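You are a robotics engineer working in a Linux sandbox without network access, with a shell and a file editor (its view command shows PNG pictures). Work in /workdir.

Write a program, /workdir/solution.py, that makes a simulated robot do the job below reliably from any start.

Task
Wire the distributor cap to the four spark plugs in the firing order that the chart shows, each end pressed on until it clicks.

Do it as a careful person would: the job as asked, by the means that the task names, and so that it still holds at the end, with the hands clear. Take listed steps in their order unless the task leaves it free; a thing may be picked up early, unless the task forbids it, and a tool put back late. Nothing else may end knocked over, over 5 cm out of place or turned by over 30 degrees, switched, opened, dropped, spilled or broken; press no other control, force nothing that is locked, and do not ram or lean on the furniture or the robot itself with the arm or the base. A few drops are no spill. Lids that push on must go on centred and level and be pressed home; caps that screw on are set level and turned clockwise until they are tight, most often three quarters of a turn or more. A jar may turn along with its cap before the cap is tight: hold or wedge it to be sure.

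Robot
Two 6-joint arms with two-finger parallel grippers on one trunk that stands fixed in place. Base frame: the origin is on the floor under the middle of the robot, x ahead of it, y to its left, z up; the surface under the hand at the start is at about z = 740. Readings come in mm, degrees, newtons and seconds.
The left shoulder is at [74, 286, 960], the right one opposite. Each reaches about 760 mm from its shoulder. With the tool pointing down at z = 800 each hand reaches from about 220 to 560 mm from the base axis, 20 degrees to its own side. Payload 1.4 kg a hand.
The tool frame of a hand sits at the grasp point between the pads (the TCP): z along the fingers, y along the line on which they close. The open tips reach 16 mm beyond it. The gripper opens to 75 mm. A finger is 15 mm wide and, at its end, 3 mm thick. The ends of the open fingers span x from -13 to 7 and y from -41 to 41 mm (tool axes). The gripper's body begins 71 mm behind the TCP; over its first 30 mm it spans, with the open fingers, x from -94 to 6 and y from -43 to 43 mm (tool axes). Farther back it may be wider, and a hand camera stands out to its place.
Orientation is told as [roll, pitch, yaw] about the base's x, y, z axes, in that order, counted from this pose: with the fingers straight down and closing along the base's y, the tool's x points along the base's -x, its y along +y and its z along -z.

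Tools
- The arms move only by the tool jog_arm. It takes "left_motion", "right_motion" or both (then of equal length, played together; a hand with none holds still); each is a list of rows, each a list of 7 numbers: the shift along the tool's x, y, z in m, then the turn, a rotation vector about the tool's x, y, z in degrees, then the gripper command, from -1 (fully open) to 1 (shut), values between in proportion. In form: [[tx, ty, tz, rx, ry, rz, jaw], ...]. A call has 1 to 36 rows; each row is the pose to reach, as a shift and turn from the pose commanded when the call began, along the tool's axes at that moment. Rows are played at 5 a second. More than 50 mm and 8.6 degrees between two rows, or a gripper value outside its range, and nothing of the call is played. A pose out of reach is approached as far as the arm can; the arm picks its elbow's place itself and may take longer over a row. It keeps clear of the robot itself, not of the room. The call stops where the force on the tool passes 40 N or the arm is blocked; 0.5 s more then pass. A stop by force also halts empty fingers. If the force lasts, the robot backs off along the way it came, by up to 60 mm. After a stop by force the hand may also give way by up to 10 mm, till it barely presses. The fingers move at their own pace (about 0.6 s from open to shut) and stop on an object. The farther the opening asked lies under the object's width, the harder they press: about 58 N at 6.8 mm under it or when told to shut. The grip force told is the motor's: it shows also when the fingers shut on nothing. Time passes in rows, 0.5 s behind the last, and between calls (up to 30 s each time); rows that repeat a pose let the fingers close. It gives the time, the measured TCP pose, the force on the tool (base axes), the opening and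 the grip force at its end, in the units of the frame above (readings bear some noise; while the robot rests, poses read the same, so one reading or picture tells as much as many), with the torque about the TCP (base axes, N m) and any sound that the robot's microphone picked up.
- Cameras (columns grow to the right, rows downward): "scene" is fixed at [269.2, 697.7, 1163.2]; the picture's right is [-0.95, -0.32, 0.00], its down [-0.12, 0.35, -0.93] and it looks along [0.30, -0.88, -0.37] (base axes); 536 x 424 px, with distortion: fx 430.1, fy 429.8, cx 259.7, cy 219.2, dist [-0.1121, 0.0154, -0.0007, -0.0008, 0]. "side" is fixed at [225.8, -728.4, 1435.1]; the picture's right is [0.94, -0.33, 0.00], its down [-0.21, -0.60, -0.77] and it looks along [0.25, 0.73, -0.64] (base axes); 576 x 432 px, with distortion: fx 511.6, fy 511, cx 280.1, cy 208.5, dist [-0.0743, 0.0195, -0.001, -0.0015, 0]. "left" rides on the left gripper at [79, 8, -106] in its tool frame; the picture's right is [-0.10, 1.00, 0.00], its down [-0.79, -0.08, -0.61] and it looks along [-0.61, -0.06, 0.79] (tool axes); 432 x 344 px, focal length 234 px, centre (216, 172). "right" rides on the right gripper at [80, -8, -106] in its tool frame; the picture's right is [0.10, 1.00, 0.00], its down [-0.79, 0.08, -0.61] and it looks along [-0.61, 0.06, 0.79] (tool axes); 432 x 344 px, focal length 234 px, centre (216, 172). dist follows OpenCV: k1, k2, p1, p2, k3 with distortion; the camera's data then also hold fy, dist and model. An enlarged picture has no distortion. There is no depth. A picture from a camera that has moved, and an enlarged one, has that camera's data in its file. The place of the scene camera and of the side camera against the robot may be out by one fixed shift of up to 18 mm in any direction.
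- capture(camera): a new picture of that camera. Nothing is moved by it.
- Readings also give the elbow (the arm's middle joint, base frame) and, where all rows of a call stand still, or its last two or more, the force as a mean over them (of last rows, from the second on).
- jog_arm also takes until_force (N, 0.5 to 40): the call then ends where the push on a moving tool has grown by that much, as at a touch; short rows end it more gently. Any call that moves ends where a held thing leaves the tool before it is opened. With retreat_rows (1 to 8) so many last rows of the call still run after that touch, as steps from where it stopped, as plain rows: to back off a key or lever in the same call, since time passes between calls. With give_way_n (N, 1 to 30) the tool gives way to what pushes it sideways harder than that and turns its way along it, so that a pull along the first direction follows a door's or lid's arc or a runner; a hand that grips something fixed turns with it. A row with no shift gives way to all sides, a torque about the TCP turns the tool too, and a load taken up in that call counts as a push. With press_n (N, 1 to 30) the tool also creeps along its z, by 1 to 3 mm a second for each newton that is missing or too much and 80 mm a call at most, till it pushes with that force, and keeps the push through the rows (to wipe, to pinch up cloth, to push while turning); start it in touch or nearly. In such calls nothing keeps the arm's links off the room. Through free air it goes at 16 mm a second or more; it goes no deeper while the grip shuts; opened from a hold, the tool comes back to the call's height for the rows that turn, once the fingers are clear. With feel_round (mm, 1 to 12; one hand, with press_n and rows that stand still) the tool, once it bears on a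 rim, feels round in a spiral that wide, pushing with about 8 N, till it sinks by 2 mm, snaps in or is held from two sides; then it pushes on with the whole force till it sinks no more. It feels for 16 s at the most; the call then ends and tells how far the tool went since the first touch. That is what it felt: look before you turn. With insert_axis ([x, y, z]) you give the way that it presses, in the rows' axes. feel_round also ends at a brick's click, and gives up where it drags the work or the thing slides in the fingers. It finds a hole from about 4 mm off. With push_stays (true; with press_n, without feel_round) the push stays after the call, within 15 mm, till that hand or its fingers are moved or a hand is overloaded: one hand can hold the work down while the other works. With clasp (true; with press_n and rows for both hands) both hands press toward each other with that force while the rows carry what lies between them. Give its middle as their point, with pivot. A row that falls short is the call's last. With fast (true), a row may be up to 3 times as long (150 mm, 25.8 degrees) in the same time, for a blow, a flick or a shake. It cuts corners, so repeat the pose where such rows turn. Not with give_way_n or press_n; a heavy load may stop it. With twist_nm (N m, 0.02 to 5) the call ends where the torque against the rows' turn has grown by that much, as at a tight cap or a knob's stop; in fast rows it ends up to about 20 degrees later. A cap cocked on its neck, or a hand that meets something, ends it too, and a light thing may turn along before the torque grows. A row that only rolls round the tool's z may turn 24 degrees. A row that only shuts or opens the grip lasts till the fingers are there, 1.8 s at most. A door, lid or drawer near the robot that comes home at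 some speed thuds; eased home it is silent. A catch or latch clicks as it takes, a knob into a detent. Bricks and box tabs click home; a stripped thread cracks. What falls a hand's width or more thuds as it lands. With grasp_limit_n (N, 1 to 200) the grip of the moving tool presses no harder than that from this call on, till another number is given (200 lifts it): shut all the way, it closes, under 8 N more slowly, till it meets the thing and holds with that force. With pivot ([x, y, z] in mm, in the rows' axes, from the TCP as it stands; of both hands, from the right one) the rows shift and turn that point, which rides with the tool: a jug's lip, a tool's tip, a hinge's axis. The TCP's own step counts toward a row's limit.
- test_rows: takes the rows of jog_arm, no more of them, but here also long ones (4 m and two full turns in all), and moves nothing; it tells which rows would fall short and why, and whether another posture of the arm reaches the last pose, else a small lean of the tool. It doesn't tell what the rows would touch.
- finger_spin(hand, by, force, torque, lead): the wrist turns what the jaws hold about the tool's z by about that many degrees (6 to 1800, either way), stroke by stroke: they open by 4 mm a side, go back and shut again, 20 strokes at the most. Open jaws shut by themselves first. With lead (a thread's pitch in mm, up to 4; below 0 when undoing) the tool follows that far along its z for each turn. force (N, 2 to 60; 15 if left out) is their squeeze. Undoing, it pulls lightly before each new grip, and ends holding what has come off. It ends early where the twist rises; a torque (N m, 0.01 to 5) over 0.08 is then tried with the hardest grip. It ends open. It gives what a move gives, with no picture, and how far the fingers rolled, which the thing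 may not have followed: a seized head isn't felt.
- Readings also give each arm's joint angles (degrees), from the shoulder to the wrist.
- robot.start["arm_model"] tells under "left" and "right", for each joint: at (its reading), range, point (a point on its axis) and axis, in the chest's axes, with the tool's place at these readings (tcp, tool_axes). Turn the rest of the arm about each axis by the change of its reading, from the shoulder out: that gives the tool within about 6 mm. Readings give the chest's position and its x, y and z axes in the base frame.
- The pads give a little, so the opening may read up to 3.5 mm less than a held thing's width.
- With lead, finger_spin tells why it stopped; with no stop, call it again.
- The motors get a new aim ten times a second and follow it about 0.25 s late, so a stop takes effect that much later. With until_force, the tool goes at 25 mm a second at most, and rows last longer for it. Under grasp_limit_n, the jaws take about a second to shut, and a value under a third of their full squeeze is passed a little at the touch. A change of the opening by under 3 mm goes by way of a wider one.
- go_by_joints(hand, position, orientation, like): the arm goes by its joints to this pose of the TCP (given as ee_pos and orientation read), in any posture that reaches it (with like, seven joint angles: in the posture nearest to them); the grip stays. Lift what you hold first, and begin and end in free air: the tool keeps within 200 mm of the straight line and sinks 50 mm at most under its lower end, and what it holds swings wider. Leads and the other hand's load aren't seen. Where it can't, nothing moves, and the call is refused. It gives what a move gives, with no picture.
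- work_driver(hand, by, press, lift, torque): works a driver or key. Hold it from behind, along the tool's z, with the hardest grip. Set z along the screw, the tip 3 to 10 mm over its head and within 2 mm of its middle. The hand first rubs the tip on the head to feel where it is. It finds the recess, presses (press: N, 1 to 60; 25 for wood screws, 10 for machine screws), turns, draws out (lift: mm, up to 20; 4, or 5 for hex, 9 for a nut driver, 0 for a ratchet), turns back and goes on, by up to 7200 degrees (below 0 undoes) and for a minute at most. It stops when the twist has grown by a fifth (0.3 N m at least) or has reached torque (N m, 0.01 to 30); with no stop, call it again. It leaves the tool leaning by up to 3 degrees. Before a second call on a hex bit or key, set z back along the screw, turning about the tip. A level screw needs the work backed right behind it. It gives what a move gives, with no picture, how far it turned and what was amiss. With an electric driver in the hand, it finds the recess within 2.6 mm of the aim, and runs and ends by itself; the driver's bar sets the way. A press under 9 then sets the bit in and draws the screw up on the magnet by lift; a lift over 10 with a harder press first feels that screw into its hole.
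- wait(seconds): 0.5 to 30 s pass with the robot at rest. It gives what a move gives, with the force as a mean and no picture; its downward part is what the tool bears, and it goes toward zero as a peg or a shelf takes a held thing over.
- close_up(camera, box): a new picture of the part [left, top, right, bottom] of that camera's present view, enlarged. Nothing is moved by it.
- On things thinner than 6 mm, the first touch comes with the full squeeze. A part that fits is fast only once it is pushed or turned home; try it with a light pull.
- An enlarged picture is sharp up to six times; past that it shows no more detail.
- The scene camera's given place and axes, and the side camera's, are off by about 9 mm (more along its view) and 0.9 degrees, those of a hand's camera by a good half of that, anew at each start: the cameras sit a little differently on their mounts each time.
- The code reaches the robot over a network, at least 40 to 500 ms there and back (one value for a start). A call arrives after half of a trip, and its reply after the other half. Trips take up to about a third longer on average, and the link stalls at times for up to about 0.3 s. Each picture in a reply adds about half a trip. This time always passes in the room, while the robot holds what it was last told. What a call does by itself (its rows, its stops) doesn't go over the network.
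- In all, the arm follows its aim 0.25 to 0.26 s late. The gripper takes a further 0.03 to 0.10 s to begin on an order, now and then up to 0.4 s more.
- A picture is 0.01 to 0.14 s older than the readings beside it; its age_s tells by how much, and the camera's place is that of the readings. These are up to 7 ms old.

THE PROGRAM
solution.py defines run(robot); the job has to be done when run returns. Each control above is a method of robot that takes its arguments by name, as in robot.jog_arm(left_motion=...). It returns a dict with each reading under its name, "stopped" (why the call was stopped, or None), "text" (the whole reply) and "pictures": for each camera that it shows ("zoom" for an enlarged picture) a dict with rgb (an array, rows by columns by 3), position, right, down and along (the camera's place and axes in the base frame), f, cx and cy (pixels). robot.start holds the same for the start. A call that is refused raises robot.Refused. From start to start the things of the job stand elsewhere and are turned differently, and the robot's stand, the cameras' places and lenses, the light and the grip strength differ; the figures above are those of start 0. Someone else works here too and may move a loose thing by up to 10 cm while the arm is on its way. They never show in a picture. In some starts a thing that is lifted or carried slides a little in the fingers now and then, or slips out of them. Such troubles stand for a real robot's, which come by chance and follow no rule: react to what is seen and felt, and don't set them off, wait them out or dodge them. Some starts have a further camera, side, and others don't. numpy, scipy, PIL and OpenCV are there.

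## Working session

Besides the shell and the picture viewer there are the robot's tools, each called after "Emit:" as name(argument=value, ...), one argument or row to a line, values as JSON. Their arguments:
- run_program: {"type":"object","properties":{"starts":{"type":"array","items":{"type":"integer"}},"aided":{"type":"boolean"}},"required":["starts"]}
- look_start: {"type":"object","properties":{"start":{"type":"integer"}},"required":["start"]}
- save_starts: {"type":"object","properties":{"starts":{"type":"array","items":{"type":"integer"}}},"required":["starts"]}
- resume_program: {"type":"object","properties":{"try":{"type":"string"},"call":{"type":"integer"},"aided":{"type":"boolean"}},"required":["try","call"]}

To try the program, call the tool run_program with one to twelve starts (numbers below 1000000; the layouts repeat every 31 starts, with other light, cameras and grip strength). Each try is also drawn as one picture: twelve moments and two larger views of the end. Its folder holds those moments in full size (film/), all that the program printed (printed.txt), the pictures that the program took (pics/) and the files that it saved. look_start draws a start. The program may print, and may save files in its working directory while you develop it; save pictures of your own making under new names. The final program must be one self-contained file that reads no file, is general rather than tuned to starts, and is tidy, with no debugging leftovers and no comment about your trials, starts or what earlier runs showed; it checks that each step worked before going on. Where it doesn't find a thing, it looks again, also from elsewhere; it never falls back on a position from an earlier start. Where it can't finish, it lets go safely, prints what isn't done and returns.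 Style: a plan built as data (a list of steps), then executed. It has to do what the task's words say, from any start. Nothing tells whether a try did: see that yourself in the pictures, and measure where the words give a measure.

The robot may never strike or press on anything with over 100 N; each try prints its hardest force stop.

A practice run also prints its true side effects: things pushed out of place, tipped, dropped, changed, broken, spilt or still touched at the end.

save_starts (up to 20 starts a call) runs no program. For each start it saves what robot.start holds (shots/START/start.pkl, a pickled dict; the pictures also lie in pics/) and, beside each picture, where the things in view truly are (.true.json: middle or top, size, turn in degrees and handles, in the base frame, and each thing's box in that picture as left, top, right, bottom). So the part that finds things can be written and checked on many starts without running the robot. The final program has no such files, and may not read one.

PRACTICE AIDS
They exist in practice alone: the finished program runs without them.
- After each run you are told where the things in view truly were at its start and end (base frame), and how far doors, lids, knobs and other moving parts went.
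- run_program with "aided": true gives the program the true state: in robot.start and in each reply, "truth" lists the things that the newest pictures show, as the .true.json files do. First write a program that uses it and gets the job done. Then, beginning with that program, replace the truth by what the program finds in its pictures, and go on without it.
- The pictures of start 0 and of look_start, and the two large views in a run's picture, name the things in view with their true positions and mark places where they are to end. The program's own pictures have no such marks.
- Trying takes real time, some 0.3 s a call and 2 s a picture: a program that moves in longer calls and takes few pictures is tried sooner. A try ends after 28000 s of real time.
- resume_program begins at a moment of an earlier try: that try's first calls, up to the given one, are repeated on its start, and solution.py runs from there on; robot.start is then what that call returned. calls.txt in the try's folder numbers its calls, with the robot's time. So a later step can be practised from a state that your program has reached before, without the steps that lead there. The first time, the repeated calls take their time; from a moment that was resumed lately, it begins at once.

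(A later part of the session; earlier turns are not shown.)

View /workdir/view/a.png

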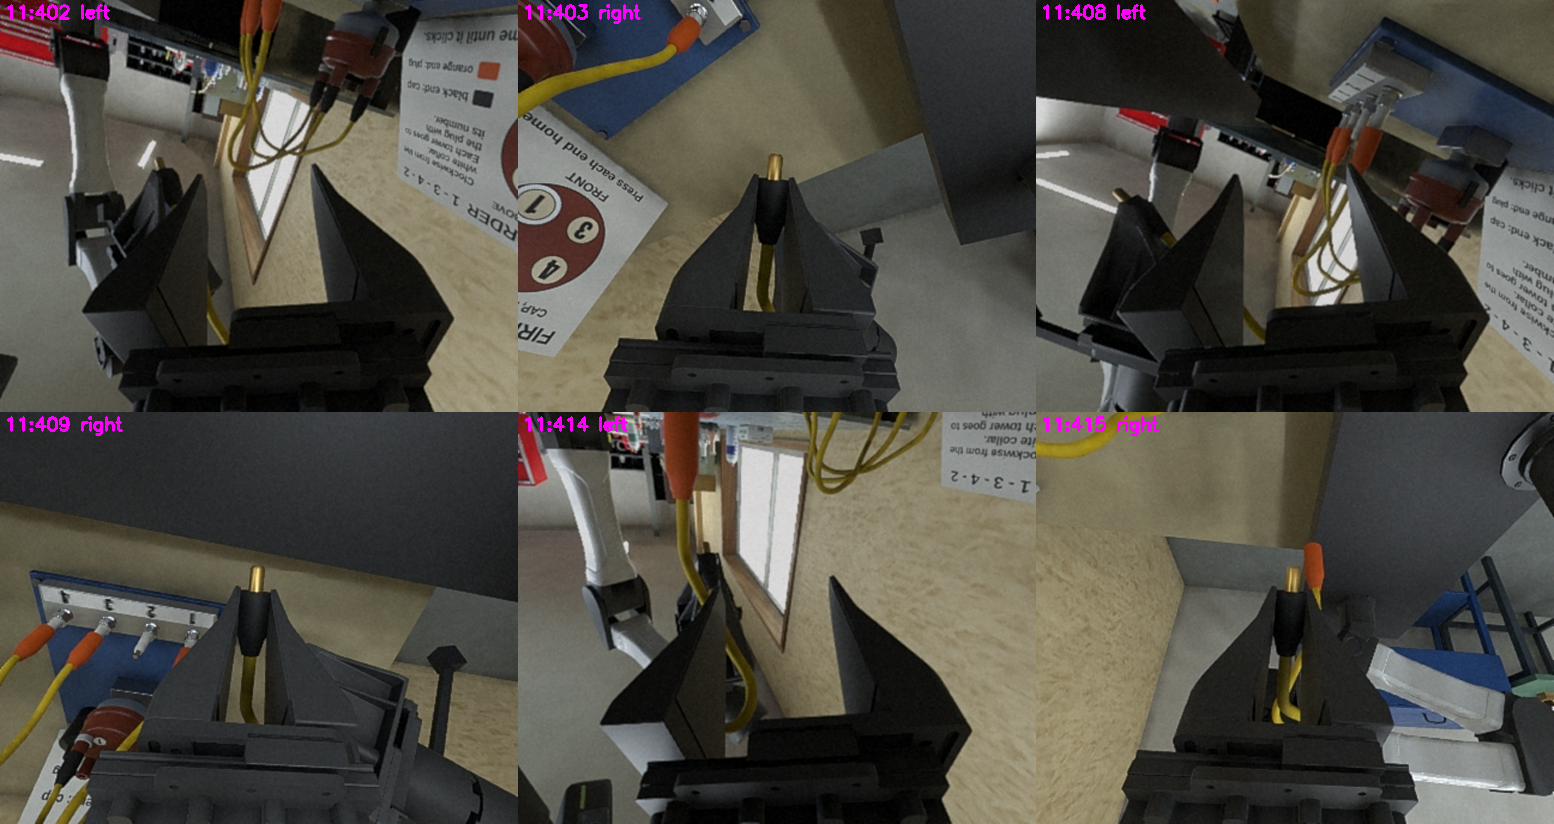

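```bash
cd /workdir; wc -l dev/src/*.py; cat dev/src/a_head.py dev/src/b_vision.py
```

```text
  111 dev/src/a_head.py
  247 dev/src/b_vision.py
  195 dev/src/c_models.py
  249 dev/src/d_robot.py
  206 dev/src/e_plan.py
  509 dev/src/f_job.py
 1517 total
"""Wires a distributor cap to four spark plugs, with both hands and by the hands' cameras.

One hand lifts a lead by one end and the other takes the hanging end. Both carry the lead over
the board, and each lines its end up with its post and presses until the end is heard to snap.
Lengths are in mm, angles in degrees and forces in newtons; poses are 4 x 4 matrices.
"""
import re
from collections import Counter, namedtuple
from contextlib import suppress
from functools import partial

import cv2
import numpy as np
from scipy.spatial.transform import Rotation

X_AXIS, Y_AXIS, UP = np.eye(3)
HANDS = ("left", "right")
KINDS = ("black", "orange")
OTHER = {"left": "right", "right": "left", "black": "orange", "orange": "black"}
SIDE = {"left": 1, "right": -1}
TABLE = 740.0


class Trouble(Exception):
    """A step did not work."""


# ---------------------------------------------------------------- geometry

def length(v):
    return np.linalg.norm(v, axis=-1)


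def unit(v):
    return np.asarray(v, float) / np.maximum(length(v), 1e-9)[..., None]


def dot(a, b):
    return (a * b).sum(-1)


def turn(axis, degrees):
    """Rotation matrices about an axis."""
    vectors = np.nan_to_num(np.radians(np.asarray(degrees, float))[..., None] * axis)
    return Rotation.from_rotvec(vectors.reshape(-1, 3)).as_matrix().reshape(vectors.shape + (3,))


def angle_between(a, b):
    return np.degrees(np.arccos(np.clip(dot(unit(a), unit(b)), -1, 1)))


def angle_about(axis, a, b):
    """The signed angle from a to b, seen along an axis."""
    return np.degrees(np.arctan2(dot(axis, np.cross(a, b)), dot(a, b) - dot(a, axis) * dot(b, axis)))


def heading(v):
    return angle_about(UP, X_AXIS, v)


def frame(rotation=np.eye(3), origin=(0, 0, 0)):
    pose = np.zeros(np.broadcast_shapes(np.shape(rotation)[:-2], np.shape(origin)[:-1]) + (4, 4))
    pose[..., :3, :3], pose[..., :3, 3], pose[..., 3, 3] = rotation, origin, 1
    return pose


def shift(by):
    return frame(origin=by)


def inverse(pose):
    return np.linalg.inv(pose)


def rotate(pose, vectors):
    return (pose[..., :3, :3] @ np.asarray(vectors, float)[..., None])[..., 0]


def place(pose, points):
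    return rotate(pose, points) + pose[..., :3, 3]


def nudge(step):
    """Pose of a step: three shifts, then a rotation vector."""
    return frame(turn(step[3:], 1), step[:3])


def step_of(pose):
    return np.r_[pose[:3, 3], np.degrees(Rotation.from_matrix(pose[:3, :3]).as_rotvec())]


def squared_up(columns):
    u, _, v = np.linalg.svd(np.array(columns, float).T)
    return u @ v


def tool_pose(position, pitch=0, yaw=0, roll=0):
    """Tool pose in the robot's own terms; a negative pitch points the fingers ahead."""
    return frame(turn(UP, yaw) @ turn(Y_AXIS, pitch) @ turn(X_AXIS, roll) @ np.diag([-1.0, 1, -1]), position)


def grid(*axes):
    return np.stack(np.meshgrid(*axes, indexing="ij"), -1).reshape(-1, len(axes)).astype(float)


def ramp(x, low, high):
    return np.clip((x - low) / (high - low), 0, 1)


def scatter_of(*sigmas):
    return np.diag(np.square(np.array(sigmas, float)))
# ---------------------------------------------------------------- pictures and shapes

def likeness(rgb, colour):
    """How well each pixel matches a named colour, from 0 to 1."""
    r, g, b = (rgb[..., k] + 3 for k in range(3))
    top, low = np.maximum(np.maximum(r, g), b), np.minimum(np.minimum(r, g), b)
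    purity, hue = (top - low) / top, (g - b) / np.maximum(r - b, 1)
    if colour == "red":
        return ramp(r / g, 1.35, 1.7) * ramp(hue, 0.3, 0.2) * ramp(r, 14, 24)
    if colour == "orange":
        plain = ramp(hue, 0.12, 0.2) * ramp(purity, 0.65, 0.77) * ramp(r, 25, 40)
        return ramp(r / g, 1.4, 1.7) * np.maximum(plain, 0.5 * ramp(r / g, 1.55, 1.8) * ramp(r, 12, 20))
    if colour == "orange shade":
        return np.maximum(likeness(rgb, "orange"), ramp(top, 60, 40))
    if colour == "yellow":
        return ramp(r / g, 1.55, 1.4) * ramp(g / b, 2.0, 2.7) * ramp(r, 12, 22)
    if colour == "blue":
        return ramp(b / r, 1.3, 1.8) * ramp(b, 18, 30)
    if colour == "white":
        return ramp(purity, 0.28, 0.16) * ramp(top, 60, 90)
    if colour == "black":
        return ramp(top, 85, 60) * ramp(top - low, 26, 14)
    if colour == "grey":
        return ramp(top, 130, 95) * ramp(purity, 0.4, 0.25)
    if colour == "brass":
        return ramp(r / b, 1.3, 1.7)
    return np.ones_like(r)


def white_balance(rgb):
    """Gains that give the table, which fills much of the picture, its known colour."""
    r, g, b = (rgb[..., k] + 1.0 for k in range(3))
    table = (r > 60) & (r / g > 0.93) & (r / g < 1.3) & (g / b > 1.15) & (g / b < 1.6)
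    return np.array([128, 117, 88]) / np.median(rgb[table], 0) if table.mean() > 0.05 else np.ones(3)


class View:
    """A picture with its lens; `pose` takes camera axes to the world."""

    def __init__(self, picture, pose=None, balance=1.0):
        rgb = cv2.GaussianBlur(picture["rgb"].astype(np.float32) * np.float32(balance), (0, 0), 0.7)
        self.glare = cv2.GaussianBlur(ramp(np.float32(picture["rgb"].min(2)), 205, 225), (0, 0), min(picture["f"] / 30, 20))
        self.rgb = np.maximum(rgb - 40 * self.glare[..., None], 0)
        self.size = np.array(self.rgb.shape[1::-1])
        self.focal = np.array([picture["f"], picture.get("fy", picture["f"])])
        self.centre = np.array([picture["cx"], picture["cy"]]) - 0.5
        self.dist = np.array(picture.get("dist", np.zeros(5)), float)
        told = frame(squared_up([picture[k] for k in ("right", "down", "along")]), picture["position"])
        self.pose = told if pose is None else pose

    def project(self, points):
        local = (points - self.pose[:3, 3]) @ self.pose[:3, :3]
        flat = local[..., :2] / np.maximum(local[..., 2:], 1e-3)
        r2 = np.minimum((flat ** 2).sum(-1, keepdims=True), 2)
        return flat * (1 + self.dist[0] * r2 + self.dist[1] * r2 ** 2) * self.focal + self.centre

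    def rays(self, pixels):
        flat = seen = (np.asarray(pixels, float) - self.centre) / self.focal
        for _ in range(4 if self.dist.any() else 0):
            r2 = (flat ** 2).sum(-1, keepdims=True)
            flat = seen / (1 + self.dist[0] * r2 + self.dist[1] * r2 ** 2)
        return np.concatenate([flat, np.ones_like(flat[..., :1])], -1) @ self.pose[:3, :3].T

    def shows(self, pixels, margin=0):
        return ((pixels >= margin) & (pixels <= self.size - 1 - margin)).all(-1)

    def colours(self, pixels):
        table = np.clip(pixels, -9, 9999).astype(np.float32).reshape(-1, pixels.shape[-2], 2)
        found = cv2.remap(self.rgb, table, None, cv2.INTER_LINEAR, borderMode=cv2.BORDER_REPLICATE)
        return found.reshape(pixels.shape[:-1] + (3,))

    def read(self, image, pixels):
        """The values of an image of this view's size at pixels; zero outside."""
        column, row = np.moveaxis(np.clip(pixels + 0.5, 0, self.size - 1).astype(int), -1, 0)
        return image[row, column] * self.shows(pixels)

    def edge_profile(self, pixels, normals, colours, reach):
        """Along each normal, pixel by pixel, how much it looks like the border of that colour."""
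        steps = np.arange(-reach - 4, reach + 5)
        line = pixels[:, None] + steps[:, None] * normals[:, None]
        rgb = self.colours(line)
        tone = rgb ** 0.75
        slope = np.linalg.norm(tone[:, 2:] - tone[:, :-2], axis=-1)
        match = np.zeros(rgb.shape[:2])
        for colour in set(colours):
            match[colours == colour] = likeness(rgb[colours == colour], colour)
        inner = np.max([match[:, 2:-6], match[:, 1:-7], match[:, :-8]], 0)
        outer = np.minimum(match[:, 6:-2], match[:, 7:-1])
        cable = likeness(rgb, "yellow")
        cable[np.isin(colours, ("brass", "yellow", "orange"))] = 0
        clear = 1 - np.maximum(cable[:, 2:-6], cable[:, 6:-2])
        before, here, after = slope[:, 2:-4], slope[:, 3:-3], slope[:, 4:-2]
        peak = (here >= before) & (here > after) & self.shows(line[:, 4:-4], 2)
        score = peak * ramp(here, 0.7, 2.5) * (here / (here + 3)) * inner * (1 - 0.6 * outer) * clear
        exact = steps[4:-4] + 0.5 * (after - before) / np.maximum(2 * here - before - after, 1e-3)
        return score, exact


class Shape:
    """A rigid body made of upright cone sections and boxes, each of one colour.

    A piece whose colour begins with a dash hides what is behind it, but its own outline is not used.
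    """

    def __init__(self, turned, boxes=()):
        cones = [(colour, (x, y, z0, z1, r0, r1)) for colour, (x, y), profile in turned
                 for (z0, r0), (z1, r1) in zip(profile, profile[1:]) if z1 > z0]
        self.cones = np.array([c for _, c in cones], float).reshape(-1, 6)
        self.boxes = np.array([b for _, *b in boxes], float).reshape(-1, 2, 3)
        names = [c for c, _ in cones] + [b[0] for b in boxes] + ["-none"]
        self.colours = np.array([name.lstrip("-") for name in names])
        self.outlined = self.colours == names
        self.paints = np.array([colour.split()[0] for colour in self.colours])

    def hit(self, eye, rays):
        """Index of the piece that each ray meets first, or -1."""
        x, y, z0, z1, r0, r1 = self.cones.T
        dx, dy, dz = (rays[:, k:k + 1] + 1e-9 for k in range(3))
        ox, oy, taper = eye[0] - x, eye[1] - y, (r1 - r0) / (z1 - z0)
        radius = r0 + taper * (eye[2] - z0)
        a = dx ** 2 + dy ** 2 - (taper * dz) ** 2
        b = ox * dx + oy * dy - radius * taper * dz
        root = b ** 2 - a * (ox ** 2 + oy ** 2 - radius ** 2)
        t = (-b - np.sqrt(np.maximum(root, 0))) / a
        z = eye[2] + t * dz
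        depth = np.where((root > 0) & (t > 0) & (z > z0) & (z < z1), t, np.inf)
        for level, r in ((z0, r0), (z1, r1)):
            t = (level - eye[2]) / dz
            depth = np.minimum(depth, np.where((t > 0) & (np.hypot(ox + t * dx, oy + t * dy) < r), t, np.inf))
        t = (self.boxes - eye) / (rays[:, None, None] + 1e-9)
        enter, leave = t.min(2).max(-1), t.max(2).min(-1)
        depth = np.c_[depth, np.where((enter < leave) & (enter > 0), enter, np.inf)]
        return np.where(np.isfinite(depth.min(1)), depth.argmin(1), -1)

    def curves(self, eye, gap):
        """Points, tangents and pieces of all curves that may show as an outline from `eye`."""
        found = []

        def line(piece, a, b):
            count = int(np.linalg.norm(b - a) / (gap * np.linalg.norm((a + b) / 2 - eye)) + 0.5)
            along = (np.arange(count)[:, None] + 0.5) / max(count, 1)
            found.append((a + along * (b - a), np.tile(unit(b - a), (count, 1)), np.full(count, piece)))

        for piece, (x, y, z0, z1, r0, r1) in enumerate(self.cones):
            for z, r in ((z0, r0), (z1, r1)):
                count = int(2 * np.pi * r / (gap * np.linalg.norm(eye - (x, y, z)))) + 1
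                angle = np.arange(count) * 2 * np.pi / count
                cos, sin, zero = np.cos(angle), np.sin(angle), np.zeros(count)
                found.append((np.c_[x + r * cos, y + r * sin, z + zero], np.c_[-sin, cos, zero], np.full(count, piece)))
            graze = (r0 + (r1 - r0) * (eye[2] - z0) / (z1 - z0)) / np.hypot(eye[0] - x, eye[1] - y)
            for side in (-1, 1) if abs(graze) < 1 else ():
                angle = np.arctan2(eye[1] - y, eye[0] - x) + side * np.arccos(graze)
                out = np.array([np.cos(angle), np.sin(angle), 0])
                line(piece, (x, y, z0) + r0 * out, (x, y, z1) + r1 * out)
        for piece, box in enumerate(self.boxes, len(self.cones)):
            for corner in np.ndindex(2, 2, 2):
                for axis in np.flatnonzero(np.array(corner) == 0):
                    line(piece, box[corner, (0, 1, 2)], box[corner + (np.arange(3) == axis), (0, 1, 2)])
        return [np.concatenate(part) for part in zip(*found)]

    def outline(self, view, pose, spacing=5):
        """Visible outline points in the shape's frame, their outward picture normals and colours."""
        back = inverse(pose)
        eye = place(back, view.pose[:3, 3])
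        points, tangents, pieces = self.curves(eye, spacing / view.focal[0])
        pixels = view.project(place(pose, points))
        along = view.project(place(pose, points + 0.2 * tangents)) - pixels
        scale = 0.2 * view.focal[0] / np.linalg.norm(points - eye, axis=1)
        keep = view.shows(pixels, 3) & (np.linalg.norm(along, axis=1) > 0.3 * scale)
        keep &= self.outlined[pieces]
        points, pieces, pixels = points[keep], pieces[keep], pixels[keep]
        normals = unit(along[keep]) @ np.array([[0, 1], [-1, 0]])
        one, other = (self.hit(eye, view.rays(pixels + s * normals) @ back[:3, :3].T) for s in (-0.3, 0.3))
        inward = (one == pieces) & (self.paints[other] != self.paints[pieces])
        outward = (other == pieces) & (self.paints[one] != self.paints[pieces])
        on_cable = self.colours[np.where(inward, other, one)] == "yellow"
        normals[inward == on_cable] *= -1
        keep = inward | outward
        return points[keep], normals[keep], np.where(on_cable, "yellow", self.colours[pieces])[keep]


def match_edges(view, world, normals, colours, reach):
    """For outline points, the offset in pixels to the likeliest edge and how much it counts."""
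    score, exact = view.edge_profile(view.project(world), normals, colours, reach)
    best = (score * np.exp(-0.5 * (exact / (0.8 * reach)) ** 2)).argmax(1)
    rows = np.arange(len(best))
    return exact[rows, best], ramp(score[rows, best], 0.05, 0.4)


def fit(shape, moved, views, scatter, reaches, step=np.zeros(6)):
    """Fits a shape's outline to views. `moved(step)` is its pose, `scatter` the prior covariance of the step.

    Returns the step, its covariance and the share of the outline that lies on edges.
    """
    prior = np.linalg.inv(scatter)
    for reach in reaches:
        terms = []
        for view in views:
            points, normals, colours = shape.outline(view, moved(step))
            if len(points):
                world = place(moved(step), points)
                offset, weight = match_edges(view, world, normals, colours, reach)
                terms.append((view, points, normals, (view.project(world) * normals).sum(1) + offset, weight))
        if not terms:
            return step, scatter, 0.0
        found = np.concatenate([t[4] for t in terms])

        def misses(by):
            at = moved(by)
            return np.concatenate([(v.project(place(at, p)) * n).sum(1) - goal for v, p, n, goal, _ in terms])

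        for width in (0.5, 0.35, 0.25, 0.2):
            miss = misses(step)
            slopes = np.array([(misses(step + 0.01 * e) - miss) / 0.01 for e in np.eye(6)]).T
            noise = max(0.6, width * reach)
            weight = found / (1 + (miss / noise) ** 2) ** 2 / (2 * noise) ** 2
            certainty = slopes.T @ (slopes * weight[:, None]) + prior
            step = step - np.linalg.solve(certainty, slopes.T @ (weight * miss) + prior @ step)
    return step, np.linalg.inv(certainty), (found * (np.abs(misses(step)) < 1.2)).mean()


def search(shape, moved, view, scatter, blurs):
    """Rough placing of a shape: random steps, narrowed to those whose outline parts the colours best."""
    chance = np.random.default_rng(0)
    mean, spread, prior = np.zeros(6), 1.7 * scatter, np.linalg.inv(scatter)
    likes = {colour: likeness(view.rgb, colour) for colour in set(shape.colours) - {"other", "metal", "none"}}
    for blur in blurs:
        trials = chance.multivariate_normal(mean, spread, 800)
        points, normals, colours = shape.outline(view, moved(mean), 7)
        pixels = view.project(place(moved(mean), points))
        slopes = np.array([view.project(place(moved(mean + 0.1 * e), points)) - pixels for e in np.eye(6)]) / 0.1
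        at = pixels + np.tensordot(trials - mean, slopes, 1)
        score, count = np.zeros(len(trials)), 1
        for colour in likes.keys() & set(colours):
            own, soft = colours == colour, cv2.GaussianBlur(likes[colour], (0, 0), 0.6 * blur)
            inner, outer = (cv2.remap(soft, (at[:, own] + s * normals[own]).astype(np.float32), None,
                                      cv2.INTER_LINEAR, borderMode=cv2.BORDER_REPLICATE) for s in (-blur, blur))
            score, count = score + (inner - outer).sum(1), count + own.sum()
        best = trials[np.argsort(0.002 * (trials @ prior * trials).sum(1) - score / count)[:40]]
        mean, spread = best.mean(0), 1.5 * np.cov(best.T) + 0.0004 * scatter
    return mean


def stepping(pose, pivot):
    """The poses that `pose` takes when steps are made in the axes of `pivot`."""
    rest = inverse(pivot) @ pose
    return lambda step: pivot @ nudge(step) @ rest
```

```bash
cd /workdir; cat dev/src/c_models.py
```

```text
# ---------------------------------------------------------------- the things of the job

class Fingers:
    """The outline of the open fingers as their own hand's camera sees it."""

    colours = np.array(["grey"])
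    line = np.array([[-43.5, 37.5, -43.6], [-26.0, 37.5, -16.3], [-11.4, 37.5, 5.6], [2.6, 37.5, 16.0],
                     [6.0, 40.2, 16.0], [9.0, 40.1, 5.0], [6.6, 44.1, -8.0], [9.4, 45.7, -22.0],
                     [8.5, 52.8, -36.0], [8.6, 58.5, -50.0]])

    def outline(self, view, pose, spacing=3):
        points, normals = [], []
        for side in (1, -1):
            line = self.line * [1, side, 1]
            pixels = view.project(place(pose, line))
            for a, b, u, v in zip(line, line[1:], pixels, pixels[1:]):
                count = max(1, int(length(v - u) / spacing))
                points.append(a + (np.arange(count)[:, None] + 0.5) / count * (b - a))
                normals.append(np.tile(side * unit(v - u) @ np.array([[0, -1], [1, 0]]), (count, 1)))
        points = np.concatenate(points)
        return points, np.concatenate(normals), np.repeat(self.colours, len(points))


# A lead end's frame has its origin at the open tip and z toward the cable. Profiles are (z, radius).
MIDDLE = np.array([0, 0, 23.0])
PIN = ("brass", [(0, 2.4), (2, 3.75), (12.75, 3.75)])
CABLE = [("yellow", [(46, 3.5), (53, 3.5)]), ("-yellow", [(53, 3.5), (62, 3.5)])]
END_PARTS = {"black": [PIN, ("black", [(12.75, 8.35), (34.3, 8.35), (47, 4.85)]), *CABLE],
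             "orange": [("orange", [(0, 8.8), (31.4, 8.8), (46, 4.75)]), *CABLE]}
# Between the fingers an end's flanks are hidden, and its top lies in their shadow.
HELD_PARTS = {
    "black": [PIN, ("black", [(12.75, 8.35), (13.5, 8.35)]), ("-black", [(13.5, 8.35), (34.3, 8.35), (39, 7.05)]),
              ("black", [(39, 7.05), (47, 4.85)]), *CABLE],
    "orange": [("orange", [(0, 8.8), (11, 8.8)]), ("-orange", [(11, 8.8), (31.4, 8.8), (36, 7.52)]),
               ("orange shade", [(36, 7.52), (46, 4.75)]), *CABLE]}
ENDS, HELD_ENDS = ({kind: Shape([(colour, (0, 0), profile) for colour, profile in parts[kind]]) for kind in KINDS}
                   for parts in (END_PARTS, HELD_PARTS))
# Places (sideways, along) that are on an end, beside it and on its cable.
PROBES = {
    "black": (np.r_[grid((-5, 0, 5), (17, 23, 30)), grid((0,), (37, 42))],
              np.r_[grid((-13, 13), (17, 25, 33)), grid((-8, 8), (6,)), grid((-10, 10), (43,)), grid((0,), (53,))],
              grid((0,), (53, 60, 68))),
    "orange": (np.r_[grid((-5.5, 0, 5.5), (4, 12, 20, 28)), grid((0,), (35, 41))],
               np.r_[grid((-13, 13), (4, 14, 24)), grid((-5, 0, 5), (-7,)), grid((-10, 10), (42,)), grid((0,), (53,))],
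               grid((0,), (53, 60, 68)))}

# The board's frame has its origin on the table under the cap, x away from the plugs and y to the left.
# As the chart shows, the towers follow the firing order clockwise from the white collar.
FIRING_ORDER = (1, 3, 4, 2)
TOWERS = dict(zip(FIRING_ORDER, [(-23.0, -23.0), (-23.0, 23.0), (23.0, 23.0), (23.0, -23.0)]))
PLUGS = {number: (-135.2, 130.0 - 52 * number) for number in FIRING_ORDER}
POSTS = {"black": TOWERS, "orange": PLUGS}
POST_TOP = {"black": 130.6, "orange": 80.0}
SEATED_DEPTH = {"black": 12.4, "orange": 20.5}
BOARD_PARTS = (
    [("red", (0, 0), [(74.7, 42.65), (82, 42.65), (85, 40.2), (104, 39.4), (107.5, 36.1), (108.1, 35)]),
     ("white", TOWERS[1], [(110.3, 9.28), (118.1, 9.28)]),
     ("-other", (0, 0), [(34, 13), (50, 13), (60, 40), (74.7, 40)]),
     ("-other", (0, 0), [(108, 7), (118, 7)]),
     ("black", (81, -75), [(6, 25.3), (60.5, 25.3)])]
    + [("red", at, [(106.1, 8.15), (POST_TOP["black"], 7.2)]) for at in TOWERS.values()]
    + [part for at in PLUGS.values() for part in (
        ("-other", at, [(24.2, 9.5), (39.6, 9)]),
        ("white", at, [(39.6, 5.76), (70, 4.96), (71.8, 4.4)]),
        ("metal", at, [(71.8, 2.55), (POST_TOP["orange"], 2.55)]))])
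BOARD_BOXES = [("blue", (-174.8, -124.6, 0), (115, 124.6, 6)), ("-other", (-170, -106, 6), (-120, 106, 24.2)),
               ("-other", (-26, -26, 6), (26, 26, 34)), ("white", (-170.9, -103.7, 24.2), (-150.1, 103.7, 24.3))]
# What the hands keep clear of: table, plate, rail, plugs, cap, coil and chart.
SOLIDS = [((-400, -500, -500), (500, 500, -10)), ((-175, -125, 0), (115, 125, 6)), ((-171, -106, 0), (-120, 106, 25)),
          ((-145, -88, 0), (-125, 88, 80)), ((-38, -38, 0), (38, 38, 125)), ((55, -101, 0), (107, -10, 140)),
          ((130, -170, 0), (400, 260, 280))]
# The higher bench at the right, from the board's origin but in the base's axes.
BENCH = ((-500, -900, 90), (500, -362, 148))
ARCH_HEIGHT = 265


def post_top(cylinder, kind):
    return np.r_[POSTS[kind][cylinder], POST_TOP[kind]]


def board_shape(wired):
    """The board with the ends of these cylinders' leads on their posts."""
    return Shape(BOARD_PARTS + [
        ("-other", POSTS[kind][cylinder], [(z + POST_TOP[kind] - SEATED_DEPTH[kind], r) for z, r in profile])
        for cylinder in wired for kind in KINDS for _, profile in END_PARTS[kind]], BOARD_BOXES)


def board_score(view, poses):
    """How well a view shows the board's colours at each of several poses."""
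    ring = np.array([[-186, -137, 0], [127, -137, 0], [127, 137, 0], [-186, 137, 0], [-186, -137, 0]])
    probes = [("blue", grid(range(-110, 110, 20), range(-110, 111, 20), (6,)), 1.0),
              ("blue", np.concatenate([np.linspace(a, b, 14) for a, b in zip(ring, ring[1:])]), -1.0),
              ("white", np.linspace((-158, -95, 23), (-158, 95, 23), 12), 0.4),
              ("red", grid((-22, 0, 22), (-22, 0, 22), (92, 102)), 0.5)]
    return sum(weight * view.read(cv2.GaussianBlur(likeness(view.rgb, colour), (0, 0), 1.5),
                                  view.project(place(poses[:, None], points))).mean(1)
               for colour, points, weight in probes)


def find_board(views):
    """The board's rough x, y and yaw on the table, and how well the views bear it out."""
    best = np.array([500.0, -80, 0])
    for spans, gaps in (((200, 260, 32), (20, 20, 8)), ((20, 20, 8), (5, 5, 2))):
        trials = best + grid(*[range(-span, span + 1, gap) for span, gap in zip(spans, gaps)])
        poses = frame(turn(UP, trials[:, 2]), trials * [1, 1, 0] + TABLE * UP)
        scores = sum(board_score(view, poses) for view in views) / len(views)
        best = trials[scores.argmax()]
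    return best, scores.max()


def end_pose(middle, axis, facing=None):
    """The frame of an end; its x axis comes as near to `facing` as it can, by default to straight down."""
    facing = 0.01 * X_AXIS - UP if facing is None else facing
    across = unit(np.cross(axis, facing))
    axis = np.broadcast_to(axis, across.shape)
    return frame(np.stack([np.cross(across, axis), across, axis], -1), middle - MIDDLE[2] * axis)


def spot(view, kind, depths, axes):
    """Rough poses of what looks like ends of one kind in a view. `depths(rays)` and `axes` are what is tried."""
    boot = likeness(view.rgb, kind)
    cable = np.maximum(likeness(view.rgb, "yellow"), ramp(view.glare, 0.2, 0.5) * (1 - boot))
    near_cable = cv2.distanceTransform((cable < 0.5).astype(np.uint8), cv2.DIST_L2, 3) < 0.2 * view.focal[0]
    pixels = np.argwhere((cv2.erode(boot, np.ones((3, 3))) > 0.4) & near_cable)[:, ::-1]
    pixels = pixels[(pixels % int(1 + np.sqrt(len(pixels) / 2500)) == 0).all(1)]
    rays, cable = view.rays(pixels), cv2.dilate(cable, np.ones((3, 3)))
    middles = (view.pose[:3, 3] + rays[:, None] * depths(rays)[..., None]).reshape(-1, 3)
    at, scores = view.project(middles), []
    for axis in axes:
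        across = unit(np.cross(axis, middles - view.pose[:3, 3]))
        spans = np.stack([view.project(middles + across) - at, view.project(middles + axis) - at], 1)
        on, beside, behind = (view.read(image, at[:, None] + (probes - MIDDLE[1:]) @ spans).mean(1)
                              for image, probes in zip((boot, boot, cable), PROBES[kind]))
        scores.append(on ** 2 * (1 - beside) ** 2 * (0.2 + 0.8 * behind))
    scores, choice, found = np.max(scores, 0), np.argmax(scores, 0), []
    while len(scores) and scores.max() > 0.4:
        best = scores.argmax()
        found.append(end_pose(middles[best], axes[choice[best]]))
        for spot_at in view.project(place(found[-1], grid((0,), (0,), (8, 23, 38)))):
            scores[length(at - spot_at) < 15 * view.focal[0] / length(middles[best] - view.pose[:3, 3])] = 0
    return found


def spot_lying(view, kind):
    def depths(rays):
        return (TABLE + 9 - view.pose[2, 3]) / np.minimum(rays[:, 2:], -0.2)

    return spot(view, kind, depths, turn(UP, np.arange(0, 360, 10)) @ X_AXIS)


def spot_hanging(view, kind, near):
    depth = place(inverse(view.pose), near)[2] * np.array([0.68, 0.78, 0.89, 1, 1.12, 1.26, 1.42])
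    axes = np.concatenate([turn(view.pose[:3, 2], np.arange(-50, 51, 10)) @ turn(view.pose[:3, 0], lean) @ UP
                           for lean in (-25, 0, 25)])
    return spot(view, kind, lambda rays: depth, axes)


def doubt_of(end, view, across, depth, tilt):
    """The covariance of an end's pose, in its own axes, with more doubt along the line of sight."""
    sight = np.r_[unit(place(inverse(end), view.pose[:3, 3]) - MIDDLE), 0, 0, 0]
    return scatter_of(across, across, across, tilt, tilt, 0.01) + depth ** 2 * np.outer(sight, sight)


def locate(shape, view, guess, doubt):
    """Fits an end near a guess; returns its pose and the share of its outline that was seen."""
    size = view.focal[0] / length(place(guess, MIDDLE) - view.pose[:3, 3])
    for scatter in (doubt, doubt / 4):
        moved = stepping(guess, guess @ shift(MIDDLE))
        blur = np.clip(size * np.sqrt(np.linalg.eigvalsh(scatter[:3, :3])[1]), 4, 16)
        step = search(shape, moved, view, scatter, np.r_[np.geomspace(blur, 2, 7), 2])
        step, _, support = fit(shape, moved, [view], scatter, (4, 3, 2), step)
        guess = moved(step)
    return guess, support


def triangulate(eye, end, other_eye, other_end):
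    """One pose from two fits of an end by different cameras, and by how much they disagree."""
    middle, other_middle = place(end, MIDDLE), place(other_end, MIDDLE)
    ray, other_ray = unit(middle - eye), unit(other_middle - other_eye)
    along = np.linalg.lstsq(np.c_[ray, -other_ray], other_middle - middle, rcond=None)[0]
    miss = length(middle + along[0] * ray - other_middle - along[1] * other_ray) + length(along) / 3
    normals = unit(np.cross([ray, other_ray], [end[:3, 2], other_end[:3, 2]]))
    axis = np.linalg.solve(normals.T @ normals + 0.01 * np.eye(3), end[:3, 2] + other_end[:3, 2])
    return end_pose(middle + along[0] * ray, unit(axis)), miss


def room_beside(view, end):
    """How far to its left and right a finger can come down beside a lying end."""
    taken = np.max([likeness(view.rgb, colour) for colour in ("black", "orange", "yellow")], 0)
    offsets, found = np.arange(12, 46), []
    for side in (1, -1):
        probes = place(end, grid((2,), side * offsets, range(10, 40, 5)))
        blocked = view.read(taken, view.project(probes)).reshape(len(offsets), -1).mean(1) > 0.3
        found.append(np.clip((9 + np.r_[offsets[blocked], 60][0]) / 2 - 2, 10.5, 25))
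    return found
```

```bash
cd /workdir; cat dev/src/d_robot.py
```

```text
# ---------------------------------------------------------------- the robot

JOINTS = [0, 1, 3, 4, 5, 6]
STIFFNESS = np.array([80, 80, 80, 11, 10, 10.0])    # N m per radian
OPENING = 75.0
MOST_ROWS, LONGEST_STRIDE = 36, 41
NO_FORCE = np.zeros(3)


def strides_of(poses):
    """The sizes of the steps between poses, a degree counting as 5 mm."""
    return np.array([max(length(step[:3]), 5 * length(step[3:])) for step in map(step_of, inverse(poses[:-1]) @ poses[1:])])


def between(start, goal, shares):
    """Poses on the straight way from one pose to another."""
    step, shares = step_of(inverse(start) @ goal), np.asarray(shares)
    return start @ frame(turn(step[3:], shares), shares[..., None] * step[:3])


class Chain:
    """The joints of one arm: a swivel, three parallel hinges and a wrist of two joints."""

    def __init__(self, model, chest):
        self.home = np.array(model["at"])[JOINTS]
        self.limits = np.array(model["range"])[JOINTS]
        self.points = np.array(model["point"])[JOINTS] + chest
        self.axes = unit(np.array(model["axis"])[JOINTS])
        self.tool = frame(squared_up(model["tool_axes"]), np.add(model["tcp"], chest))
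        self.wrist = self.points[5] + self.axes[5] * dot(self.axes[5], self.points[4] - self.points[5])
        self.crook = angle_about(self.axes[2], *np.diff(self.points[1:4], axis=0))
        self.limits[2, 0] = self.home[2] - self.crook + 15

    def joint(self, k, change):
        rotation = turn(self.axes[k], change)
        return frame(rotation, self.points[k] - rotation @ self.points[k])

    def forward(self, angles):
        """The tool's pose, and a point and the direction of each joint's axis."""
        pose, points, axes = np.eye(4), [], []
        for k in range(6):
            pose = pose @ self.joint(k, angles[..., k] - self.home[k])
            points.append(place(pose, self.points[k]))
            axes.append(rotate(pose, self.axes[k]))
        return pose @ self.tool, np.stack(points, -2), np.stack(axes, -2)

    def solve(self, goal):
        """The joint angles that reach `goal`, limits aside; the arm is stretched where it is too far."""
        (base, shoulder, elbow, hinge), (swivel, across, _, _, tilt, roll) = self.points[:4], self.axes
        motion = goal @ inverse(self.tool)
        first = angle_about(swivel, self.wrist - base, place(motion, self.wrist) - base)
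        motion = self.joint(0, -first) @ motion
        new_roll = rotate(motion, roll)
        new_tilt = unit(np.cross(across, new_roll)) * np.sign(tilt @ np.cross(across, roll))
        total = angle_about(across, tilt, new_tilt)
        fifth = angle_about(new_tilt, across, new_roll) - angle_about(tilt, across, roll)
        reach = place(motion, self.wrist) + turn(across, total) @ (hinge - self.wrist) - shoulder
        upper, lower = elbow - shoulder, hinge - elbow
        cosine = (dot(reach, reach) - upper @ upper - lower @ lower) / (2 * length(upper) * length(lower))
        third = np.degrees(np.arccos(np.clip(cosine, -1, 1))) - self.crook
        second = angle_about(across, upper + turn(across, third) @ lower, reach)
        sixth = angle_about(new_roll, new_tilt, rotate(motion, tilt))
        return (self.home + np.stack([first, second, third, total - second - third, fifth, sixth], -1) + 180) % 360 - 180

    def loads(self, angles):
        """The torque of the arm's weight on each joint, in N m."""
        tool, points, axes = self.forward(angles)
        elbow, hinge, wrist = (points[..., k, :] for k in (2, 3, 4))
        masses = [(elbow, 1.2, 2), ((elbow + hinge) / 2, 0.5, 3), (hinge, 0.4, 3), (wrist, 0.4, 4),
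                  (place(tool, (-40, 0, -110)), 0.9, 6)]
        return sum(0.00981 * mass * dot(axes, np.cross(UP, centre[..., None, :] - points)) * (np.arange(6) < carriers)
                   for centre, mass, carriers in masses)

    def give(self, angles, force):
        """By how much the joints must be aimed past `angles` for the tool to push with `force`."""
        tool, points, axes = self.forward(angles)
        levers = np.cross(axes, tool[..., None, :3, 3] - points) / 1000
        return np.degrees(dot(levers, force[..., None, :]) / STIFFNESS)


class Rig:
    """Moves the arms and takes pictures, and learns from those how the arms differ from their readings.

    `state` holds the board's x, y, z and yaw, then for each arm the errors of its joints' readings,
    the joints' give under load and the step from the told to the true place of its camera.
    """

    ARM_DOUBT = [2.6] * 6 + [0.01, 0.2, 0.2, 0.5, 0.5, 0.5] + [4.5, 3, 5, 0.6, 0.6, 0.6]
    PLAY = scatter_of(1.3, 1.3, 1.3, 0.4, 0.4, 0.4)

    def __init__(self, robot):
        self.robot, self.reading = robot, robot.start
        chest, pictures = np.array(robot.start["chest position"]), robot.start["pictures"]
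        self.chains = {h: Chain(robot.start["arm_model"][h], chest) for h in HANDS}
        self.mounts = {h: inverse(self.told(h)) @ View(pictures[h]).pose for h in HANDS}
        self.balances = {h: white_balance(pictures[h]["rgb"]) for h in HANDS}
        self.openings = dict.fromkeys(HANDS, OPENING)
        self.aims = {}
        self.own = {"left": slice(4, 22), "right": slice(22, 40)}
        self.state = self.doubt = None

    def forget(self, x, y, yaw):
        """Begins anew from a rough place of the board."""
        self.state = np.r_[x, y, TABLE, yaw, np.zeros(36)]
        self.doubt = scatter_of(15, 15, 1.5, 2, *self.ARM_DOUBT * 2)
        for hand in HANDS:
            self.state[self.own[hand]][9:12] = 0.4

    def call(self, name, **arguments):
        try:
            reply = getattr(self.robot, name)(**arguments)
        except self.robot.Refused as refusal:
            raise Trouble(f"{name} was refused: {refusal}")
        if "left_ee_pos" in reply:
            self.reading = reply
        return reply

    def told(self, hand):
        roll, pitch, yaw = self.reading[hand + "_orientation"]
        return tool_pose(self.reading[hand + "_ee_pos"], pitch, yaw, roll)

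    def width(self, hand):
        return self.reading[hand + "_width"]

    def board(self, state=None):
        x, y, z, yaw = (self.state if state is None else state)[:4]
        return frame(turn(UP, yaw), (x, y, z))

    def mount(self, hand, state=None):
        return self.mounts[hand] @ nudge((self.state if state is None else state)[self.own[hand]][12:])

    def bend(self, hand, angles, state=None):
        """By how much the true joint angles exceed those read."""
        own = (self.state if state is None else state)[self.own[hand]]
        return own[:6] + own[6:12] * self.chains[hand].loads(angles)

    def angles(self, hand, state=None):
        """The true joint angles, as far as known."""
        read = self.chains[hand].solve(self.told(hand))
        return read + self.bend(hand, read, state)

    def tool(self, hand, state=None):
        return self.chains[hand].forward(self.angles(hand, state))[0]

    def aim(self, hand, angles, force=NO_FORCE):
        """The joint angles to command so that the arm takes true `angles` and pushes with `force`."""
        return angles - self.bend(hand, angles - self.bend(hand, angles)) + self.chains[hand].give(angles, force)

    def play(self, paths, forces=NO_FORCE, touching=False):
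        """Takes the tools through true poses, one a row, pushing with `forces`; returns what was heard.

        After a move that ends `touching` something, the next one starts from where this one aimed.
        """
        aims, commands = {}, {}
        for hand, path in paths.items():
            chain = self.chains[hand]
            aims[hand] = np.vstack([chain.solve(self.aims.pop(hand, self.told(hand))),
                                    np.clip(self.aim(hand, chain.solve(path), forces), *(chain.limits + (1, -1)).T)])
        strides = np.max([strides_of(self.chains[hand].forward(aim)[0]) for hand, aim in aims.items()], 0)
        counts = np.ceil(strides / LONGEST_STRIDE + 1e-6).astype(int)
        marks = np.concatenate([[0]] + [k + np.arange(1, count + 1) / count for k, count in enumerate(counts)])
        for hand, aim in aims.items():
            angles = np.array([np.interp(marks, np.arange(len(aim)), column) for column in aim.T]).T
            commands[hand] = self.chains[hand].forward(angles)[0]
        heard = ""
        for first in range(0, len(marks) - 1, MOST_ROWS):
            part = {hand: poses[first:first + MOST_ROWS + 1] for hand, poses in commands.items()}
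            reply = self.call("jog_arm", **{hand + "_motion": self.rows(hand, poses) for hand, poses in part.items()})
            heard += reply.get("heard", "")
            short = re.search(r"out of reach.*?\(row (\d+): (.*?); short by ([\d.]+) mm", reply["text"])
            if reply["stopped"] or short:
                break
        if not touching and (reply["stopped"] or short and first + int(short[1]) < len(marks) - 2):
            raise Trouble(reply["stopped"] or short[2])
        for hand, poses in part.items() if touching and not reply["stopped"] else ():
            self.aims[hand] = poses[-1]
            if short:
                before, asked = poses[int(short[1]) - 1:][:2]
                self.aims[hand] = between(asked, before, ramp(float(short[3]), 0, length((asked - before)[:3, 3]) + 0.1))
        return heard

    def rows(self, hand, poses):
        """The rows that lead from the first of some poses through the others."""
        steps = map(step_of, inverse(poses[0]) @ poses[1:])
        return [[*(step[:3] / 1000).tolist(), *step[3:].tolist(), 1 - 2 * self.openings[hand] / OPENING] for step in steps]

    def follow(self, ways, pace=36.0, touching=False):
        """Takes the tools along ways, at `pace` mm a row. `way(shares)` gives true poses for shares from 0 to 1."""
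        shares = np.linspace(0, 1, 41)
        gone = np.r_[0, np.cumsum(np.max([strides_of(way(shares)) for way in ways.values()], 0) + 1e-6)]
        marks = np.interp(np.linspace(0, gone[-1], int(gone[-1] / pace) + 2)[1:], gone, shares)
        self.play({hand: way(np.r_[marks, 1]) for hand, way in ways.items()}, touching=touching)

    def move(self, goals, pace=30.0, within=None, touching=False):
        """Moves the tools straight to true poses; with `within`, corrects until they are that near."""
        for _ in range(3):
            self.follow({hand: partial(between, self.tool(hand), goal) for hand, goal in goals.items()}, pace, touching)
            if within is None or all(length((self.tool(h) - goal)[:3, 3]) < within for h, goal in goals.items()):
                break

    def set_jaws(self, openings):
        self.openings.update(openings)
        self.play({hand: np.array([self.tool(hand)] * 2) for hand in openings})

    def view(self, hand, picture):
        return View(picture, self.tool(hand) @ self.mount(hand), self.balances[hand])

    def look(self, hand):
        return self.view(hand, self.call("capture", camera=hand)["pictures"][hand])

    def zoom(self, hand, point, times):
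        """An enlarged view round a point."""
        whole = self.view(hand, self.robot.start["pictures"][hand])
        half = whole.size / (2 * times)
        centre = np.clip(whole.project(point), half, whole.size - half)
        box = np.r_[centre - half, centre + half].round().astype(int).tolist()
        return self.view(hand, self.call("close_up", camera=hand, box=box)["pictures"]["zoom"])

    def sight(self, hand, views, shape, pose_at, play, enough):
        """Finds a known shape in a hand's views and learns from it; returns its pose as that hand sees it."""
        def seen_at(state):
            return inverse(self.tool(hand, state) @ self.mount(hand, state)) @ pose_at(state)

        expected = seen_at(self.state)
        slopes = np.zeros((6, len(self.state)))
        for k in np.r_[:4, self.own[hand]]:
            slopes[:, k] = step_of(seen_at(self.state + 0.01 * np.eye(len(self.state))[k]) @ inverse(expected)) / 0.01
        scatter = slopes @ self.doubt @ slopes.T + play
        moved = stepping(views[0].pose @ expected, views[0].pose)
        blur = np.clip(np.sqrt(np.diag(scatter)[3:].max()) * 5, 5, 20)
        step = search(shape, moved, views[0], scatter, np.r_[np.geomspace(blur, 2, int(4 + blur / 3)), 2])
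        step, left, support = fit(shape, moved, views[:1], scatter, (4, 3, 2), step)
        if len(views) > 1:
            step, left, support = fit(shape, moved, views, scatter, (6, 4, 3, 2, 2), step)
        if support < enough or step @ np.linalg.solve(scatter, step) > 40:
            return None
        gain = self.doubt @ slopes.T @ np.linalg.inv(scatter)
        self.state = self.state + gain @ step
        self.doubt = self.doubt - gain @ (scatter - left) @ gain.T
        for view in views:
            view.pose = self.tool(hand) @ self.mount(hand)
        return views[0].pose @ nudge(step) @ expected

    def sight_fingers(self, hand, view):
        play = scatter_of(0.3, 0.3, 0.3, 0.1, 0.1, 0.1)
        return self.sight(hand, [view], Fingers(), lambda state: self.tool(hand, state), play, 0.6)

    def sight_board(self, hand, views, wired=(), enough=0.25):
        return self.sight(hand, views, board_shape(wired), self.board, self.PLAY, enough)
```

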